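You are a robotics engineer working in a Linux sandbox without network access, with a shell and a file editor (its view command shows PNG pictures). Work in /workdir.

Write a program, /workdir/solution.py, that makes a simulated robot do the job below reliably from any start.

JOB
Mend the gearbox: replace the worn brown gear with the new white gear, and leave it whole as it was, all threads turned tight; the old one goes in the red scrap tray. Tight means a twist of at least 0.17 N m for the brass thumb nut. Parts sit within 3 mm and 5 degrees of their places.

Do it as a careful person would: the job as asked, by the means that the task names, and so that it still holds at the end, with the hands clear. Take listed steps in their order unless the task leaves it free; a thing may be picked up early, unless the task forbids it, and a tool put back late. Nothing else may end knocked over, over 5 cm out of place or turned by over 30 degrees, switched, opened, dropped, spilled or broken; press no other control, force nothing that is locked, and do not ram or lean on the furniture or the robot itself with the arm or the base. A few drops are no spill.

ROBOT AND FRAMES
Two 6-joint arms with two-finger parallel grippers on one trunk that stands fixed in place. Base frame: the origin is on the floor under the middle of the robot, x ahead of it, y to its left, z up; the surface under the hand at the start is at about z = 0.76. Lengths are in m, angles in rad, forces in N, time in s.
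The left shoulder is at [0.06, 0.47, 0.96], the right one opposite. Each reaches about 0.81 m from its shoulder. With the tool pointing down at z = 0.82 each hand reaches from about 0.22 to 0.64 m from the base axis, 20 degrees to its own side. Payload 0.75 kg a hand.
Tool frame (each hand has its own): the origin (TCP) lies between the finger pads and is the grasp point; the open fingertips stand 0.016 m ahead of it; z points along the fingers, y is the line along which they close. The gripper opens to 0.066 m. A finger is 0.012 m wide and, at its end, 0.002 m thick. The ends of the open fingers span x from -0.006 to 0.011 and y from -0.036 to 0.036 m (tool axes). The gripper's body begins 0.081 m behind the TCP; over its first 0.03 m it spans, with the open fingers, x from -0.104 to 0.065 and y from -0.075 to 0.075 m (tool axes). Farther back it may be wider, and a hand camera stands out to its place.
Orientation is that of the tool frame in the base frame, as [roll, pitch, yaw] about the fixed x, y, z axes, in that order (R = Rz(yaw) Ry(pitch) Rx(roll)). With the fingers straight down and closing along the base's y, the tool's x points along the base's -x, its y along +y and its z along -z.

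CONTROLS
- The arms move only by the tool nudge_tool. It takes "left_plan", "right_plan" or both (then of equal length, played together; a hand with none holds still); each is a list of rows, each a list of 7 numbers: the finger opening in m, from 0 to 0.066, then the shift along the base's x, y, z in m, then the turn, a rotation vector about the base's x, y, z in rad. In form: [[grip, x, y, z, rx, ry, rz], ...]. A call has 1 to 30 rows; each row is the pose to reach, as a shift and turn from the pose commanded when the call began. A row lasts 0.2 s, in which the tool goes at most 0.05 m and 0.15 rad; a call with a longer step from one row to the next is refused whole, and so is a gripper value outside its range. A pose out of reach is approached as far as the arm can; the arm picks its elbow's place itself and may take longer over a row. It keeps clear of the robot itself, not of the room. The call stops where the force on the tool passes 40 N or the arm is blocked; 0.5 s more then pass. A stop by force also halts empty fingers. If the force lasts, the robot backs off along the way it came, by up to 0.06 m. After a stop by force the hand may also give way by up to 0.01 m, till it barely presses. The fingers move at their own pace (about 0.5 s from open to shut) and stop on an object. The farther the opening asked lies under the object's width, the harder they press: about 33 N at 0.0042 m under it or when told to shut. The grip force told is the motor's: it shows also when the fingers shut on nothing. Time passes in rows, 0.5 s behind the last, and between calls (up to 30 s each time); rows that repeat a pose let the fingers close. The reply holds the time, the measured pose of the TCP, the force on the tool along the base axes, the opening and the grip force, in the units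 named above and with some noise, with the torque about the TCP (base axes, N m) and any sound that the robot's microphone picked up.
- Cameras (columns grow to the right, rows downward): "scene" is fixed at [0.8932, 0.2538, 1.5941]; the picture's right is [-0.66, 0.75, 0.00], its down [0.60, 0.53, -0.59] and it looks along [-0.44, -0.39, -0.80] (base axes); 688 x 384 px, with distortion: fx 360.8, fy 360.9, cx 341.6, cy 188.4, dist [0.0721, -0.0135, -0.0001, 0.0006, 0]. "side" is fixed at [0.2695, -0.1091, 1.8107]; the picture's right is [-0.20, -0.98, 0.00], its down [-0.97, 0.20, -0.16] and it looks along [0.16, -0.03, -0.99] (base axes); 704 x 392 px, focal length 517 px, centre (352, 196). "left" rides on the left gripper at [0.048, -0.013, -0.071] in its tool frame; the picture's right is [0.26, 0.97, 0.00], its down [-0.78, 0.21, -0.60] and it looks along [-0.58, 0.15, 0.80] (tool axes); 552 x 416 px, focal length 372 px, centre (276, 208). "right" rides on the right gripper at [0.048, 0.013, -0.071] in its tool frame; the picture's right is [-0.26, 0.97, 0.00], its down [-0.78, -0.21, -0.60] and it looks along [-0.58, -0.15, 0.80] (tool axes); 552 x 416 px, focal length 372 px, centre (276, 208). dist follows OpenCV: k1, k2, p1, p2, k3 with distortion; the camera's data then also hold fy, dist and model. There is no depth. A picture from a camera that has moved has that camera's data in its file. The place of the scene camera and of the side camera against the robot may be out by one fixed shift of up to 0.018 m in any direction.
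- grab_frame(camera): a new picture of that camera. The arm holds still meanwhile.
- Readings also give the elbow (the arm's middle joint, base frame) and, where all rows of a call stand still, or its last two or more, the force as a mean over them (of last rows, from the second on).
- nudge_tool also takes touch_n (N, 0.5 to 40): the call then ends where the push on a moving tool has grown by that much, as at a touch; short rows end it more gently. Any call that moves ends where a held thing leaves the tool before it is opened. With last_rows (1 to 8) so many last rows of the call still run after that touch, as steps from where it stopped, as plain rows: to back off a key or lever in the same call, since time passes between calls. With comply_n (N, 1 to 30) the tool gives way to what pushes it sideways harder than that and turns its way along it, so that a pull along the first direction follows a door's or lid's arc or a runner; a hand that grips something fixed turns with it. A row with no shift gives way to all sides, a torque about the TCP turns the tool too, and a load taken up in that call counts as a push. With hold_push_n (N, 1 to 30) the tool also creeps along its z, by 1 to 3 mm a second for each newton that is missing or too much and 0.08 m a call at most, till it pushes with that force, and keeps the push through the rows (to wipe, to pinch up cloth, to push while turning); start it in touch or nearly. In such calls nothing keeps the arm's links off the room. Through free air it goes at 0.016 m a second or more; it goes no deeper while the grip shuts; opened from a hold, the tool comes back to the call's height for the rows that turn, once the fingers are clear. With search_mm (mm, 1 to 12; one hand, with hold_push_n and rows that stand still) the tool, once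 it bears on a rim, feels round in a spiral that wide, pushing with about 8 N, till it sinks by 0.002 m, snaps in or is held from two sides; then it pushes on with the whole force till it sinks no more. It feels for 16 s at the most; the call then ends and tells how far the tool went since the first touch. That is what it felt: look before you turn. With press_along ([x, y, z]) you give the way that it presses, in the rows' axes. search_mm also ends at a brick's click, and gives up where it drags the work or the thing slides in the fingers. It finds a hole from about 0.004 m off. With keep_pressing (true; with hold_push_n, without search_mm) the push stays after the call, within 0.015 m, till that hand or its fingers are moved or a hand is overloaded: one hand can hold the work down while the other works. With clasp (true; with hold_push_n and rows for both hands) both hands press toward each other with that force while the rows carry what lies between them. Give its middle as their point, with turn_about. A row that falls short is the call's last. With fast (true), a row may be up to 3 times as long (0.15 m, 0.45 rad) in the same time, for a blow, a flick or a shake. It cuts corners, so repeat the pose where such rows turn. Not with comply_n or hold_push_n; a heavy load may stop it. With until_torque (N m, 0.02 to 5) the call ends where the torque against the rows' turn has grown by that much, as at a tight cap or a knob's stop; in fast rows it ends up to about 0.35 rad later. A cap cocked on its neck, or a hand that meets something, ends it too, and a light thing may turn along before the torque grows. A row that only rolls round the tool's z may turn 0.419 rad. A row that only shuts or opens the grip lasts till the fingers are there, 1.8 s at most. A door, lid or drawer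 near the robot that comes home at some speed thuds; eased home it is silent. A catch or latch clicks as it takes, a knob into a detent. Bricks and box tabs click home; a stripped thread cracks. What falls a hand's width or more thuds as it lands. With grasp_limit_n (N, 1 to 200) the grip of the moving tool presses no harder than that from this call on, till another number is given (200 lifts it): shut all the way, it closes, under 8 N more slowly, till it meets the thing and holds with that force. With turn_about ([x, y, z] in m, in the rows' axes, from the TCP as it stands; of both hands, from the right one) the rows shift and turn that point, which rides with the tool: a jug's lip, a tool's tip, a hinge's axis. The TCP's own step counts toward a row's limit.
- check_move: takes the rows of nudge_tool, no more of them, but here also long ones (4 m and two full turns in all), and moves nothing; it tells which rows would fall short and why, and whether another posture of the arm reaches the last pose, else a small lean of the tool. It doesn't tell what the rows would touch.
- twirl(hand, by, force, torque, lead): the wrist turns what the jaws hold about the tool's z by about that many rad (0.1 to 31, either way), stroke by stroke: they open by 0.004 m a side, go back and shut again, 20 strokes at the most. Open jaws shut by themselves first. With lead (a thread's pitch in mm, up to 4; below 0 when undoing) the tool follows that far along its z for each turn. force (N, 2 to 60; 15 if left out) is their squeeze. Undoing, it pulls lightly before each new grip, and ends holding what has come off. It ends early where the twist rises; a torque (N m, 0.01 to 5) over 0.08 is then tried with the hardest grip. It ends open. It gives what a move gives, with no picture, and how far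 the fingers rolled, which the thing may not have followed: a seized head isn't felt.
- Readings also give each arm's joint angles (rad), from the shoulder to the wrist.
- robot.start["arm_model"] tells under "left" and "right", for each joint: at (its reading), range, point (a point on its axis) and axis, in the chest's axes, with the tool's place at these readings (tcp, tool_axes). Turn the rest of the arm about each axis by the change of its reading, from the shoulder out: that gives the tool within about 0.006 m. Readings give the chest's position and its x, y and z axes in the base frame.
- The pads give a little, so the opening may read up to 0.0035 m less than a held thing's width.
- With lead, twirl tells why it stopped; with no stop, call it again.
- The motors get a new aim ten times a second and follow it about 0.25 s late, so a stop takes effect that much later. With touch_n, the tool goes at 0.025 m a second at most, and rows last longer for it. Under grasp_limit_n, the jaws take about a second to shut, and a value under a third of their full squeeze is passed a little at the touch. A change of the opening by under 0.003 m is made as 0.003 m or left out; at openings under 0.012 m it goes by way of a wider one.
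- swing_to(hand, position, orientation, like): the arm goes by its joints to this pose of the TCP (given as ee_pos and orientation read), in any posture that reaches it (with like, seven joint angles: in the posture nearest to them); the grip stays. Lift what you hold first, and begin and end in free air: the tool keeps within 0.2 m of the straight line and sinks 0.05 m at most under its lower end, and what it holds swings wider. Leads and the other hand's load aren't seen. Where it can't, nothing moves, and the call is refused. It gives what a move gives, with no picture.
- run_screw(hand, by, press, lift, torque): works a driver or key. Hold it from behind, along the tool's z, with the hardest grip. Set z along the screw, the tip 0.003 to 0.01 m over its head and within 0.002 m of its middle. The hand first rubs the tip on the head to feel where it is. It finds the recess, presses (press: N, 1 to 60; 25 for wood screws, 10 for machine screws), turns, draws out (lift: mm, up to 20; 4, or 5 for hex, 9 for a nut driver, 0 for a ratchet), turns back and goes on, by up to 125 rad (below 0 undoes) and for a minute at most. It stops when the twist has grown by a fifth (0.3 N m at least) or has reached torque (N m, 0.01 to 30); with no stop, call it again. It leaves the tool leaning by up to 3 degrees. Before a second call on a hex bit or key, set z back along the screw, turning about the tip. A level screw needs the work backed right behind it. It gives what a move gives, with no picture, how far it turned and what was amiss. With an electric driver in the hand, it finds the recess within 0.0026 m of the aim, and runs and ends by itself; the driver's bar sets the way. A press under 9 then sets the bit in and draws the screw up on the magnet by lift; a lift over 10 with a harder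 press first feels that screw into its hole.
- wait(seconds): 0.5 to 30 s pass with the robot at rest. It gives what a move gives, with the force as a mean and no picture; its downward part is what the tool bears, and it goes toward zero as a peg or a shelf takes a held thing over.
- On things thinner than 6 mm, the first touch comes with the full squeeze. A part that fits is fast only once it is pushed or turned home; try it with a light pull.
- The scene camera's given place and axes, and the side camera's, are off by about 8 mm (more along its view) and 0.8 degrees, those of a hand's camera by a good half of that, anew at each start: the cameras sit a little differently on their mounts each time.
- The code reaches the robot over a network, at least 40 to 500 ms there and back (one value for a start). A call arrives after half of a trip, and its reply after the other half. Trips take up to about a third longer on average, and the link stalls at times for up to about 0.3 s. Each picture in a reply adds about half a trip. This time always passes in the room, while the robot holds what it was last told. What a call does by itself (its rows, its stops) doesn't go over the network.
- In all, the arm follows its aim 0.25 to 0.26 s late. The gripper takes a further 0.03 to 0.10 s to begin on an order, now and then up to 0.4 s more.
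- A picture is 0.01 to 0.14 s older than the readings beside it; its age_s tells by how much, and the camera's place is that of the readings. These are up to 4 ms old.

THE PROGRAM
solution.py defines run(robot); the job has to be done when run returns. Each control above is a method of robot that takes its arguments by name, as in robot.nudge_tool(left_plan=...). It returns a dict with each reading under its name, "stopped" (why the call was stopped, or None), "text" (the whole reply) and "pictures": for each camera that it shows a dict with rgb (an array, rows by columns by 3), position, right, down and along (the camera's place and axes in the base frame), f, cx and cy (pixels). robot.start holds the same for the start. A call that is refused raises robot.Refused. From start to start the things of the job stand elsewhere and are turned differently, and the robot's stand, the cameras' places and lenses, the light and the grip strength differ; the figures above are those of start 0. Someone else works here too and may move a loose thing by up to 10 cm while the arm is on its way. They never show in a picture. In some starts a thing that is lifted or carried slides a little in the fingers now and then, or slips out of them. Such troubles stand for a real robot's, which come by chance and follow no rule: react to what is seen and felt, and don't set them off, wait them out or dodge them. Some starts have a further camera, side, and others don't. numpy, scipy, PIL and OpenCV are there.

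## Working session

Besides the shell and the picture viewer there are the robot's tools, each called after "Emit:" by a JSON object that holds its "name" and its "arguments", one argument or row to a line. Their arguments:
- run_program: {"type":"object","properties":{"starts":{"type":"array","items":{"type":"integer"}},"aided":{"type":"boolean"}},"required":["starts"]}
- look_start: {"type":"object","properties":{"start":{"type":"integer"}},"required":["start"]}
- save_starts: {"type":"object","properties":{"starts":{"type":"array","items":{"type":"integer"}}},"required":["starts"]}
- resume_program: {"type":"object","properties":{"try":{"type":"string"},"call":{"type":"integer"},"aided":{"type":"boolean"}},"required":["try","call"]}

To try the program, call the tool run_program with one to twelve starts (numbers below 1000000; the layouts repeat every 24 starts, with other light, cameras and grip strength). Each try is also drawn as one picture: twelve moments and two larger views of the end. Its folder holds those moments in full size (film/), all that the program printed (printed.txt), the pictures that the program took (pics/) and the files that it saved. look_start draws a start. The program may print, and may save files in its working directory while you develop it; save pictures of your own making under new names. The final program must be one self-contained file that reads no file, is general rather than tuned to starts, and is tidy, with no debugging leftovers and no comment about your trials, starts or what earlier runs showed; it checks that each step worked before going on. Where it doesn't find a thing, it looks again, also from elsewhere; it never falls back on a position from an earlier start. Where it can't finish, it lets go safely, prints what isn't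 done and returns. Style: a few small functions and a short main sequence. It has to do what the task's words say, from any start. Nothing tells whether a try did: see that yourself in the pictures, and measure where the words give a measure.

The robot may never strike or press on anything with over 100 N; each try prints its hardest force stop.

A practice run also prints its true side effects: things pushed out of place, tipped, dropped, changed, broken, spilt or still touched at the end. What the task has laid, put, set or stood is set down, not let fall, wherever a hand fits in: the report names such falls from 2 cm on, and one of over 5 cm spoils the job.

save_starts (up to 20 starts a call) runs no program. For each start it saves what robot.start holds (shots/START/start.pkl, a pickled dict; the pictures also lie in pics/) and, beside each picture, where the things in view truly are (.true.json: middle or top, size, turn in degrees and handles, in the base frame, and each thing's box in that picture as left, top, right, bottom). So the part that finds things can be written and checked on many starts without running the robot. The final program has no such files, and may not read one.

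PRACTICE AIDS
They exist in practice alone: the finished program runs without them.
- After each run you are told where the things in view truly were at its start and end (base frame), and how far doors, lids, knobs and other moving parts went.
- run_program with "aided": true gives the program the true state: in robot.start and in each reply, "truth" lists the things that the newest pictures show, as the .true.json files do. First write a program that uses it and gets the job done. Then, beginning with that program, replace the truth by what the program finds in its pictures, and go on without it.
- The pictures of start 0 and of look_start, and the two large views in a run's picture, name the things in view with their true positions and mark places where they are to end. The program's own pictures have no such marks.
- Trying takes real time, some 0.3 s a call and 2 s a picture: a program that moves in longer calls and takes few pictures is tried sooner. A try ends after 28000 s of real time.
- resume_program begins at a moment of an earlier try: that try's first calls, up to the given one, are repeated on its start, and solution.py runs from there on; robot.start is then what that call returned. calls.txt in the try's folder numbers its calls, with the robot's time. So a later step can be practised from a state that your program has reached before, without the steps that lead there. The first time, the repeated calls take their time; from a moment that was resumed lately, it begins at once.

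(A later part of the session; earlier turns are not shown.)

```bash
cd /workdir && cat src/b_view.py src/c_hand.py
```

```text
# ---------------------------------------------------------------- pictures

FREE = np.array([8 * MM] * 3 + [0.05] * 3)  # how far a fit may stray from its guess
UPRIGHT = np.array([5 * MM] * 3 + [0.003, 0.003, 0.05])


class View:
    """A hand camera's picture, with the camera's pose and the solids that stand in its way."""

    def __init__(self, picture, camera, blinds):
        self.rgb, self.focal = picture["rgb"], picture["f"]
        self.centre = np.array([picture["cx"], picture["cy"]]) - 0.5
        self.camera, self.blinds = camera, blinds
        self.tone = cv2.GaussianBlur(np.sqrt(self.rgb.astype(np.float32) + 8), (0, 0), 0.7)
        self.ridges = None

    def pixel(self, points):
        return points[:, :2] / points[:, 2:] * self.focal + self.centre

    def shows(self, points):
        """Which points (camera's axes) lie in the picture, above the gripper's rail, and unhidden."""
        spot = self.pixel(points)
        inside = (points[:, 2] > 0.02) & (spot > 3).all(1) & (spot < [self.rgb.shape[1] - 4, 300]).all(1)
        inside[inside] = ~hidden(np.zeros(3), points[inside], self.blinds)
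        return inside

    def colours(self, points, solids=()):
        """The colours at points of the base frame, NaN where they don't show."""
        local = apply(inv(self.camera), points)
        seen = self.shows(local)
        seen[seen] = ~hidden(self.camera[:3, 3], points[seen], solids)
        column, row = self.pixel(local[seen]).round().astype(int).T
        result = np.full(points.shape, np.nan, np.float32)
        result[seen] = cv2.medianBlur(self.rgb, 3)[row, column] + 4.0
        return result

    def edges(self, shape, local):
        """A shape's visible edge points, their pixels and their normals in the picture."""
        edges = shape.outline(inv(local)[:3, 3])
        edges = edges[self.shows(apply(local, edges[:, :3]))]
        spot = self.pixel(apply(local, edges[:, :3]))
        along = self.pixel(apply(local, edges[:, :3] + 1e-4 * edges[:, 3:])) - spot
        return edges[:, :3], spot, along[:, ::-1] * [1, -1] / (norm(along, axis=1, keepdims=True) + 1e-12)

    def share_shown(self, shape, frame):
        local = inv(self.camera) @ frame
        return self.shows(apply(local, shape.outline(inv(local)[:3, 3])[:, :3])).mean()

    def nearest_edges(self, spot, normal, reach):
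        """The picture's edge next to each pixel, along its normal, and how far it can be trusted."""
        steps = np.arange(-reach - 1, reach + 1.01, 0.5)
        profile = 0
        for aside in (-1.2, 0, 1.2):
            probe = spot[:, None] + steps[:, None] * normal[:, None] + aside * normal[:, None, ::-1] * [-1, 1]
            profile = profile + cv2.remap(self.tone, probe.astype(np.float32), None, cv2.INTER_LINEAR,
                                          borderMode=cv2.BORDER_REPLICATE) / 3
        slope = norm(profile[:, 2:] - profile[:, :-2], axis=2)
        peak = (slope[:, 1:-1] >= slope[:, :-2]) & (slope[:, 1:-1] > slope[:, 2:])
        merit = np.minimum(slope[:, 1:-1], 1.2) * peak * np.exp(-0.75 * (steps[2:-2] / reach) ** 2)
        best = merit.argmax(1)
        a, b, c = (slope[np.arange(len(best)), best + k] for k in range(3))
        offset = steps[best + 2] + 0.5 * np.clip(0.5 * (a - c) / np.minimum(a - 2 * b + c, -1e-6), -1, 1)
        return spot + offset[:, None] * normal, np.clip((b - 0.12) / 0.4, 0, 1) * (merit.max(1) > 0)

    def fit(self, shape, guess, slack=FREE, reaches=(8, 5, 3, 2, 2)):
        """Refines a pose; also gives the share of the shape's edges that the picture bears out."""
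        local = start = inv(self.camera) @ guess
        prior = np.diag(1 / slack ** 2)
        for reach in reaches:
            points, spot, normal = self.edges(shape, local)
            if len(points) < 20:
                return guess, 0.0
            found, trust = self.nearest_edges(spot, normal, reach)
            for k in range(4):
                seen = apply(local, points)
                miss = ((self.pixel(seen) - found) * normal).sum(1)
                pull = np.c_[normal, -(normal * seen[:, :2]).sum(1) / seen[:, 2]] * self.focal / seen[:, 2:]
                pull = pull @ local[:3, :3]
                slopes = np.hstack([pull, np.cross(points, pull)])
                scale = max(0.6, reach / (1.5 + k))
                weighted = slopes.T * trust / (1 + (miss / scale) ** 2) ** 2 / scale ** 2
                local = local @ twist(-np.linalg.solve(weighted @ slopes + prior,
                                                       weighted @ miss + prior @ untwist(inv(start) @ local)))
        good = (abs(miss) < 0.8) & (trust > 0.3)
        self.matches = points[good], found[good], normal[good]
        return self.camera @ local, good.sum() / (len(good) + 5)

    def ridge_maps(self):
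        """For eight directions, how strongly an edge runs near each pixel."""
        if self.ridges is None:
            across, down = cv2.Sobel(self.tone, -1, 1, 0) / 8, cv2.Sobel(self.tone, -1, 0, 1) / 8
            slopes = [np.minimum(norm(across * np.cos(a) + down * np.sin(a), axis=2), 0.6)
                      for a in np.arange(8) * np.pi / 8]
            self.ridges = [np.pad(cv2.GaussianBlur(cv2.dilate(np.maximum(slopes[k] - 0.7 * slopes[k - 4], 0),
                                                              np.ones((5, 5))), (0, 0), 2), 100) for k in range(8)]
        return self.ridges

    def sweep(self, shape, guess, reach):
        """Moves a guess across the picture, by up to so many pixels, to where its edges fit best."""
        local = inv(self.camera) @ guess
        points, spot, normal = self.edges(shape, local)
        if len(points) < 20:
            return guess
        ways = np.round(np.arctan2(normal[:, 1], normal[:, 0]) * 8 / np.pi).astype(int) % 8
        ridges, size = self.ridge_maps(), 2 * reach + 1
        score = sum(ridges[way][v:v + size, u:u + size]
                    for (u, v), way in zip(spot.round().astype(int) + 100 - reach, ways))
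        down, across = np.array(np.unravel_index(score.argmax(), score.shape)) - reach
        scale = apply(local, points)[:, 2].mean() / self.focal
        return self.camera @ shift(across * scale, down * scale) @ local

    def match(self, shape, guesses, reach, slack=FREE):
        """The best fit that can be had from any of the guesses."""
        fits = [self.fit(shape, self.sweep(shape, guess, reach), slack) for guess in guesses]
        return max(fits, key=lambda fit: fit[1])

    def track(self, shape, guess, slack=FREE, reach=30):
        """Fits a shape that should be about where it was."""
        near = self.fit(shape, guess, slack)
        return near if near[1] > 0.72 else max(near, self.match(shape, [guess], reach, slack), key=lambda fit: fit[1])


# ---------------------------------------------------------------- arms

WRIST = 0.2  # from the wrist's centre to the tool
PLAY = np.array([0.011, 0.034, 0.03, 0.006, -0.009, 0.012])  # joint travel that overcomes friction
EASE = np.array([0.004, 0, 0, 0.002, 0, 0.004])  # joint travel that stops the creep after a move
STILL = np.zeros(6)


def ramp(start, end, step=0.04, angle=0.13):
    count = int(np.ceil(max(1, norm((end - start)[:3]) / step, norm((end - start)[3:]) / angle)))
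    return [start + (end - start) * k / count for k in range(1, count + 1)]


class Hand:
    """One arm with its gripper and camera. Poses are true ones, as far as it is calibrated."""

    def __init__(self, robot, side):
        self.robot, self.side, self.reply = robot, side, robot.start
        self.model = robot.start["arm_model"][side]
        self.chest = shift(*robot.start["chest position"])
        self.shoulder = apply(self.chest, self.model["point"][1])
        self.sign = k = 1 if side == "left" else -1
        axes = [[0.2561 * k, -0.776, -0.5763], [0.9666, 0.2047 * k, 0.1539 * k], [-0.0014 * k, -0.5965, 0.8026]]
        self.mount = self.drawn_mount = pose(Rotation.from_matrix(axes).as_matrix(), (0.0485, -0.0125 * k, -0.0709))
        self.offsets = np.zeros(6)  # of the joints from their readings
        self.axis = self.read[:3, 2]  # the commanded direction of the fingers
        self.opening = 0.066
        self.part = self.hold = None  # what it holds, and that part's pose in the tool's frame

    def reading(self, name):
        return np.array(self.reply[f"{self.side}_{name}"])

    @property
    def joints(self):
        return np.delete(self.reading("joint angles"), 2)

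    @property
    def width(self):
        return float(self.reading("gripper_width"))

    @property
    def read(self):
        return pose(Rotation.from_euler("xyz", self.reading("orientation")).as_matrix(), self.reading("ee_pos"))

    @property
    def tool(self):
        return self.correction(self.joints, self.offsets) @ self.read

    def correction(self, joints, offsets):
        return self.forward(joints + offsets)[0] @ inv(self.forward(joints)[0])

    def forward(self, joints):
        """The tool's pose and Jacobian at these joint angles."""
        frame, hinges = self.chest, []
        for k, angle in zip((0, 1, 3, 4, 5, 6), joints):
            axis, point = np.array(self.model["axis"][k]), np.array(self.model["point"][k])
            axis = axis / norm(axis)
            hinges.append((frame[:3, :3] @ axis, apply(frame, point)))
            frame = frame @ shift(*point) @ turn(*axis * (angle - self.model["at"][k])) @ shift(*-point)
        frame = frame @ pose(Rotation.from_matrix(np.array(self.model["tool_axes"]).T).as_matrix(), self.model["tcp"])
        axes, points = np.array(hinges).transpose(1, 0, 2)
        return frame, np.hstack([np.cross(axes, frame[:3, 3] - points), axes]).T

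    def inverse(self, target):
        """The joint readings at which the tool has this pose."""
        joints = self.joints
        for _ in range(60):
            frame, slopes = self.forward(joints)
            step = np.linalg.solve(slopes.T @ slopes + 1e-5 * np.eye(6), slopes.T @ gap(frame, target))
            joints = joints + step * min(1, 0.2 / (abs(step).max() + 1e-12))
            if abs(step).max() < 1e-5:
                break
        return np.r_[joints[:5], wrap(joints[5])] - self.offsets

    def way_to(self, target):
        return gap(self.read, self.forward(self.inverse(target))[0])

    def radius(self, points):
        return norm(np.asarray(points)[..., :2] - self.shoulder[:2], axis=-1)

    def stretch(self, target):
        return norm(apply(target, (0, 0, -WRIST)) - self.shoulder)

    def facing(self, place):
        """The tool pointing down at a place, with its wrist unrolled."""
        x, y = np.asarray(place)[:2] - self.shoulder[:2]
        return shift(*place) @ turn(z=np.arctan2(y, x)) @ DOWN

    def viewpoint(self, place, distance, roll=0.0, lean=0.0, aside=0.0):
        """A pose within reach from which the camera sees a place between the fingers."""
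        sight = apply(self.mount, np.array([0, -0.25, 1]) * distance)
        for more in np.arange(0, 0.9, 0.05):
            target = self.facing(place) @ turn(-aside, -lean - more) @ turn(z=roll) @ shift(*-sight)
            if self.stretch(target) < 0.57:
                break
        return target

    def send(self, rows, openings=None, **options):
        """Plays rows of shifts and turns and tells why they were stopped, if they were."""
        plan = [[float(opening), *map(float, row)] for opening, row in zip(openings or [self.opening] * 30, rows)]
        self.reply = self.robot.nudge_tool(**{f"{self.side}_plan": plan}, **options)
        stop = self.reply["stopped"] or ""
        number = re.search(r"row (\d+)", stop)
        last = rows[min(int(number.group(1)), len(rows)) - 1] if number else rows[-1]
        self.axis = self.read[:3, 2] if "the measured one" in stop else apply(turn(*last[3:]), self.axis)
        if self.part and self.width < self.part.width - 5 * MM:
            raise Setback(f"the {self.part.name} slipped out of the fingers")
        return stop

    def swing(self, target):
        """Goes by the joints, which also makes the commanded pose a known one."""
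        joints = self.inverse(target)
        frame = self.forward(joints)[0]
        self.reply = self.robot.swing_to(hand=self.side, position=frame[:3, 3].tolist(),
                                         orientation=Rotation.from_matrix(frame[:3, :3]).as_euler("xyz").tolist(),
                                         like=np.insert(joints, 2, 0).tolist())
        self.axis = frame[:3, 2]

    def go(self, *targets, step=0.04, **options):
        """Moves through poses, to within some millimetres."""
        rows = [STILL]
        for target in targets:
            rows += ramp(rows[-1], self.way_to(target), step)
        rows, done, stop = rows[1:] + rows[-1:], STILL, ""
        while rows and not stop:
            stop = self.send([gap(twist(done), twist(row)) for row in rows[:30]], **options)
            rows, done = rows[30:], rows[:30][-1]
        return stop

    def travel(self, target):
        """Moves to a pose by way of a height that clears everything."""
        high = max(CARRY, target[2, 3])
        over = at_height(target, high)
        if self.stretch(over) > 0.59:
            over = at_height(target, max(target[2, 3], CARRY - 0.03))
        lifted = at_height(self.tool, max(over[2, 3], self.tool[2, 3]) if self.stretch(self.tool) < 0.53 else
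                           max(CARRY, self.tool[2, 3]))
        if abs(self.inverse(over)[5] - self.joints[5]) > 2:
            self.go(lifted)
            self.swing(at_height(over, over[2, 3] + 0.02))
            self.go(target)
        else:
            self.go(lifted, over, target)

    def slack(self, way):
        """The move that takes up the friction of the three big joints toward the given directions."""
        frame, slopes = self.forward(self.joints)
        torque = -(slopes[:3] + np.cross(slopes[3:].T, -WRIST * frame[:3, 2]).T).T @ self.reading("force")
        lever = self.radius(apply(frame, (0, 0, -WRIST))) / 0.5
        wanted = np.array([0, -0.7 * lever, -0.15]) + np.array([0.5, 2.1 * lever, 1.2]) * way[:3]
        return slopes[:, :3] @ (wanted - torque[:3]) * 0.0068

    def relax(self):
        self.send([self.slack(STILL)] * 3)

    def line(self, target, step=0.004):
        """A short straight move that allows for the joints' friction."""
        start = self.slack(np.clip((self.inverse(target) - self.joints) / 0.008, -1, 1))
        end = start + self.way_to(target)
        step = max(step, norm((end - start)[:3]) / 24)
        return self.send(ramp(STILL, start) + ramp(start, end, step) + [end] * 2)

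    def settle(self, target, again=False):
        """Comes to a pose with every joint moving its usual way, so that friction leaves the same error."""
        slopes = self.forward(self.inverse(target))[1]
        end = self.way_to(target) + (slopes @ EASE if again else self.slack(np.ones(6)))
        back = end - slopes @ PLAY
        self.send(ramp(STILL, back, 0.03) + [back] + ramp(back, end, 0.008) + [end] * 2 + [end - slopes @ EASE] * 2)

    def servo(self, target, measure, sideways, upward, again=False):
        """Settles on a pose, and again for as long as measure() gives one that is too far off."""
        for k in range(6):
            self.settle(target, again or k > 0)
            target = measure()
            miss = gap(self.tool, target)
            if norm(miss[:2]) < sideways * (1 + k / 4) and abs(miss[2]) < upward * (1 + k / 4):
                break
        return target

    def rolling(self, angle, step=0.415):
        count = int(np.ceil(abs(angle) / step)) or 1
        return [np.r_[0, 0, 0, self.axis * angle * k / count] for k in range(1, count + 1)]

    def grip(self, opening):
        self.opening = opening
        self.send([STILL] * 2)

    def look(self):
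        picture = self.robot.grab_frame(camera=self.side)["pictures"][self.side]
        return View(picture, self.tool @ self.mount, [planes @ self.mount for planes in finger_solids(self.width)])

    def look_at(self, place, distance, **attitude):
        self.travel(self.viewpoint(place, distance, **attitude))
        return self.look()

    def find_fingers(self, view):
        """Tells the camera's seat on the gripper from where the fingers show."""
        blinds, view.blinds = view.blinds, []
        shape, slack = finger_edges(self.width), np.repeat([5 * MM, 0.01], 3)
        guesses = [view.camera @ shift(z=depth * MM) @ inv(self.mount) for depth in range(-12, 13, 3)]
        tool, share = view.fit(shape, view.match(shape, guesses, 40, slack)[0], slack, (2, 2))
        view.blinds = blinds
        return (inv(tool) @ view.camera, view.matches) if share > 0.7 else (self.mount, None)

    def rest(self):
        self.travel(self.facing((0.3, 0.52 * self.sign, 1.03)))
```

```bash
cd /workdir && cat src/d_find.py
```

```text
# ---------------------------------------------------------------- finding things

class Part:
    """A part of the gearbox. Its measures, in mm, are: the opening at which it is held, how low on
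    it the fingertips may go, its place in the gearbox, and its height when it rests on its pin's tip."""

    def __init__(self, name, shape, width, floor, x, seat, tip, radius, fitted=True):
        self.name, self.shape, self.fitted = name, shape, fitted
        self.width, self.floor, self.x, self.seat, self.tip, self.radius = (
            np.array([width, floor, x, seat, tip, radius]) * MM)
        self.opening = 0.066 if shape is COVER else 0.036
        self.pose = None  # where it was last seen off the gearbox

    def grasp(self, roll=0.0, lean=0.0):
        """The tool's pose in the part's frame."""
        frame = turn(z=roll) @ DOWN @ turn(y=lean) @ shift(z=-12 * MM)
        tips = apply(frame, np.array([(-3, 0, 17.4), (9, 0, 17.4)]) * MM)
        return shift(z=self.floor + 1.2 * MM - tips[:, 2].min()) @ frame


class Gearbox:
    def __init__(self):
        self.pose = None
        self.knob = Part("knob", KNOB, 20.3, 8.5, 8, 18, 30, 11)
        self.nuts = [Part("thumb nut", NUT, 23.5, 5.5, x, 0, 12, 12.5) for x in (46, -46)]
        self.cover = Part("cover", COVER, 55.1, 11.4, 8, -30, 2, 28)
        self.collar = Part("collar", COLLAR, 17.4, 0, 8, -17, 30, 10)
        self.worn = Part("worn gear", GEAR, 13.9, 9, 8, -38, 30, 17.6)
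        self.new = Part("new gear", GEAR, 13.9, 9, 8, -38, 30, 17.6, fitted=False)
        self.parts = [self.knob, *self.nuts, self.cover, self.collar, self.worn, self.new]

    def shape(self, unsure=None):
        """What shows of the gearbox as it is now; an unsure part only hides things."""
        shape = FRAME if self.cover.fitted else FRAME + RIM
        for part in self.parts:
            if part.fitted:
                plain = part is unsure or part.shape is GEAR
                shape += (Shape(solids=part.shape.solids) if plain else part.shape).moved(part.x / MM, part.seat / MM)
        return shape

    def on_pin(self, part, z):
        return self.pose @ shift(part.x, 0, z)

    def solids(self):
        """Its bulk, in the base frame."""
        bulk = self.shape().solids + [prism(PLATE, -86, -79), prism(CASE, -79, -42)]
        return [planes @ inv(self.pose) for planes in bulk]

    def ridge(self):
        """Points on its highest parts."""
        points = [(x, y, 30) for x in range(90, 190, 20) for y in (0, 20, 40)] + [(8, 0, 44), (46, 0, 19), (-46, 0, 19)]
        return apply(self.pose, np.array(points) * MM)


class Chart:
    """The table from above, as some pictures show it."""
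    STEP = 0.003

    def __init__(self, height=TABLE):
        x, y = np.meshgrid(np.arange(0.14, 0.7, self.STEP), np.arange(-0.86, 0.86, self.STEP), indexing="ij")
        self.points = np.stack([x, y, 0 * x + height], -1)
        self.layers = np.zeros((0, *self.points.shape), np.float32)

    def add(self, view, solids=()):
        layer = view.colours(self.points.reshape(-1, 3), solids).reshape(1, *self.points.shape)
        self.layers = np.vstack([self.layers, layer])
        return self

    def cell(self, points):
        index = ((np.asarray(points)[..., :2] - self.points[0, 0, :2]) / self.STEP).round().astype(int)
        return tuple(np.moveaxis(np.clip(index, 0, np.array(self.points.shape[:2]) - 1), -1, 0))

    def tints(self):
        """Redness and hue, which the light's strength doesn't change."""
        red, green, blue = np.moveaxis(self.layers, -1, 0)
        return np.log(red / green), (green - blue) / np.maximum(red - blue, 1)

    def wood(self):
        """The tints of the bare table."""
        redness, hue = self.tints()
        brown = (redness > 0.3) & (hue > 0.15)
        return np.median(redness[brown]), np.median(hue[brown])

    def bare(self):
        (redness, hue), wood = self.tints(), self.wood()
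        mask = ((abs(redness - wood[0]) < 0.17) & (hue > 0.5 * wood[1])).any(0)
        return cv2.morphologyEx(mask.astype(np.uint8), cv2.MORPH_CLOSE, np.ones((4, 4)))

    def room(self, mask):
        """How far each cell lies from the nearest one outside a mask."""
        return cv2.distanceTransform(np.pad(mask, 1), cv2.DIST_L2, 5)[1:-1, 1:-1] * self.STEP

    def patches(self, mask):
        """Middle, short and long side, heading and filled share of a mask's patches, largest first."""
        mask = cv2.morphologyEx(mask.any(0).astype(np.uint8), cv2.MORPH_OPEN, np.ones((3, 3)))
        mask = cv2.morphologyEx(mask, cv2.MORPH_CLOSE, np.ones((7, 7)))
        found = []
        for border in sorted(cv2.findContours(mask, cv2.RETR_EXTERNAL, cv2.CHAIN_APPROX_SIMPLE)[0],
                             key=cv2.contourArea, reverse=True):
            (column, row), sides, angle = cv2.minAreaRect(border)
            found.append((self.points[0, 0] + np.array([row, column, 0]) * self.STEP, *np.sort(sides) * self.STEP,
                          -np.radians(angle), cv2.contourArea(border) / (np.prod(sides) + 1)))
        return found

    def blobs(self, radius):
        """Places where something about this wide stands out from its ground, plainest first."""
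        unseen = np.isnan(self.layers[-1, ..., 0])
        filled = np.where(unseen[..., None], np.nanmedian(self.layers[-1], axis=(0, 1)), self.layers[-1])
        lab = cv2.cvtColor(np.sqrt(filled * 250).clip(0, 255).astype(np.uint8), cv2.COLOR_RGB2LAB)
        size = radius / self.STEP
        contrast = (lab.astype(np.float32) - cv2.medianBlur(lab, int(2.5 * size) * 2 + 1)) * np.float32([0.5, 1, 1])
        score = norm(cv2.GaussianBlur(contrast, (0, 0), size / 2), axis=2) * ~unseen
        peaks = (score >= cv2.dilate(score, np.ones((int(size) * 2 + 1,) * 2))) & (score > 5)
        return self.points[peaks][np.argsort(-score[peaks])]


def nearest(hands, place):
    return min(hands, key=lambda hand: hand.radius(place))


def blue_patch(view):
    chart = Chart(TABLE + 0.007).add(view)
    patches = chart.patches(chart.layers[..., 2] > 1.2 * chart.layers[..., 0])
    return patches[0] if patches and patches[0][2] > 0.06 else None


def spot_gearbox(view, box):
    """Looks for the gearbox, on its blue plate, anywhere in a picture."""
    patch = blue_patch(view)
    if patch is None:
        return None, 0.0
    guesses = [shift(*patch[0][:2], TABLE + 0.086) @ turn(z=patch[3] + quarter * np.pi / 2 + nudge) @ shift(-0.055, -0.016)
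               for quarter in range(4) for nudge in (-0.12, 0, 0.12)]
    shape = box.shape()
    fits = [view.match(shape, [guess], 60, 2 * FREE) for guess in guesses]
    return max(((found, share * min(1, 1.6 * view.share_shown(shape, found))) for found, share in fits),
               key=lambda fit: fit[1])


def find_gearbox(hands, box, first=()):
    """Searches the table for the gearbox and gives the hand that saw it."""
    for place in [*first, *[(x, y, TABLE) for x in (0.48, 0.36, 0.6) for y in (-0.12, 0.12, -0.4, 0.4)]]:
        hand = nearest(hands, place)
        for distance in (0.36, 0.33, 0.3):
            view = hand.look_at(place, distance)
            patch = blue_patch(view)
            if patch is None:
                break
            found, share = spot_gearbox(view, box)
            if share > 0.72:
                box.pose = level(found)
                return hand
            place = patch[0]
        hand.rest()
    raise Unfinished("the gearbox can't be found")


def sight(view, box, unsure=None):
    """Brings the gearbox's pose up to date from a close picture, if that shows it well."""
    found, share = view.track(box.shape(unsure), box.pose, UPRIGHT)
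    if share > 0.58:
        box.pose = level(found)
    return share > 0.58


CALIBRATION = [(0.24, 0, 0.1, 0, 0.066), (0.18, -0.9, 0.1, 0.1, 0.05), (0.2, -1.5, 0.3, -0.15, 0.066),
               (0.22, 0, 0.4, 0.2, 0.04), (0.2, 1.5, 0.3, 0.15, 0.066), (0.18, 0.9, 0.1, -0.2, 0.05),
               (0.17, 0, 0, 0, 0.066)]


def calibrate(hand, box):
    """Finds the joints' offsets and the camera's seat by looking at the gearbox from several sides."""
    sights, fingers = [], []
    for distance, roll, lean, aside, hand.opening in CALIBRATION:
        hand.go(hand.viewpoint(box.pose[:3, 3], distance, roll, lean, aside))
        view = hand.look()
        matches = hand.find_fingers(view)[1]
        found, share = view.track(box.shape(), box.pose, reach=80)
        fingers += [(view, *matches)] if matches else []
        if share > 0.55:
            sights.append((hand.joints, hand.read, inv(view.camera) @ found))
            adjust(hand, box, sights, fingers)
    if len(sights) < 4:
        raise Setback("the gearbox doesn't show well")


def adjust(hand, box, sights, fingers):
    def unpack(x):
        return x[:6], hand.drawn_mount @ twist(x[6:12]), shift(*x[12:15]) @ start @ turn(z=x[15])

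    def errors(x):
        offsets, mount, frame = unpack(x)
        result = [x[:12] / np.repeat([0.03, 0.03, 4 * MM, 0.012], 3), [(frame[2, 3] - TABLE - 0.086) / (3 * MM)]]
        for joints, read, seen in sights:
            miss = untwist(inv(frame) @ hand.correction(joints, offsets) @ read @ mount @ seen)
            result.append(miss / np.repeat([0.4 * MM, 0.002], 3))
        for view, points, found, normal in fingers:
            result.append(((view.pixel(apply(inv(mount), points)) - found) * normal).sum(1) / 3)
        return np.concatenate(result)

    start = box.pose
    hand.offsets, hand.mount, box.pose = unpack(least_squares(errors, np.zeros(16), loss="soft_l1", x_scale=0.01).x)


def survey(hand, box):
    """Charts the table within the hand's reach."""
    chart = Chart()
    hand.opening = 0.066
    for x, y in ((0.46, 0.1), (0.5, 0.38), (0.42, 0.64), (0.33, 0.62), (0.33, 0.38), (0.33, 0.14), (0.34, -0.06)):
        chart.add(hand.look_at((x, y * hand.sign, TABLE), 0.33, lean=-0.2), box.solids())
    return chart


def red_square(chart, wood):
    redness, hue = chart.tints()
    for middle, short, long, _, filled in chart.patches((redness > 0.3) & (hue < 0.45 * wood[1])):
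        if 0.098 < short and long < min(0.145, short + 0.022) and filled > 0.8:
            return middle
    return None


def around(place, *radii):
    """A place and places in rings about it."""
    return [np.array(place)] + [place + radius * np.array([np.cos(a), np.sin(a), 0])
                                for radius in radii for a in np.arange(6) * np.pi / 3]


def find_tray(hand, box, wood, near):
    chart = Chart(TABLE + 0.014)
    for place in around(near, 0.07, 0.16):
        middle = red_square(chart.add(hand.look_at(place, 0.3, lean=-0.2), box.solids()), wood)
        if middle is not None:
            return middle
    raise Unfinished("the scrap tray can't be found")


def postures(part, place):
    """Ways in which a part may stand at a place."""
    foot = shift(*place[:2], TABLE + 0.004)
    if part.shape is COVER:
        return [foot @ turn(z=a) @ shift(8 * MM, 0, -0.004) for a in np.arange(24) * np.pi / 12]
    if part.shape is GEAR:
        leans = [turn()] + [turn(0.38 * np.cos(a), 0.38 * np.sin(a)) for a in np.arange(8) * np.pi / 4]
        return [foot @ lean @ turn(z=a) for lean in leans for a in (0, 0.07, 0.14)]
    return [foot]


def looks_white(view, found):
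    face = view.colours(apply(found, np.array([(*corner, 9) for corner in circle(12.5)]) * MM))
    return not np.isnan(face).all() and np.nanmedian(face.min(1) / face.max(1)) > 0.56


def spot_part(view, box, part):
    """Looks for a part anywhere in a picture."""
    best = None, 0.45
    for place in Chart(TABLE + 0.015).add(view, box.solids()).blobs(part.radius)[:5]:
        found, share = view.match(part.shape, postures(part, place), 30 if part.shape is COVER else 12)
        if share > best[1] and abs(found[2, 3] - TABLE - 0.004) < 0.02 and (
                part.shape is not GEAR or looks_white(view, found) == (part is box.new)):
            best = found, share
    return best[0]


def find_part(hands, box, part):
    """Searches for a loose part, first where it was last seen, and gives the hand that saw it."""
    places = [] if part.pose is None else around(at_height(part.pose, TABLE)[:3, 3], 0.1)
    places += sorted(((x, y, TABLE) for x in (0.33, 0.47) for y in np.arange(-0.64, 0.7, 0.16)),
                     key=lambda place: norm(place - apply(box.pose, (-0.2, -0.05, 0))))
    hand = None
    for place in places:
        hand = hand_over(hand, nearest(hands, place) if hands[0].radius(place) > 0.6 else hands[0])
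        hand.opening = 0.066
        found = spot_part(hand.look_at(place, 0.25), box, part)
        if found is not None:
            found = spot_part(hand.look_at(found[:3, 3], 0.2 if part.shape is COVER else 0.15), box, part)
        if found is not None:
            part.pose = found
            return hand
    raise Unfinished(f"the {part.name} can't be found")


def hand_over(busy, hand):
    """Makes room for another hand."""
    if busy not in (None, hand):
        busy.rest()
    return hand
```

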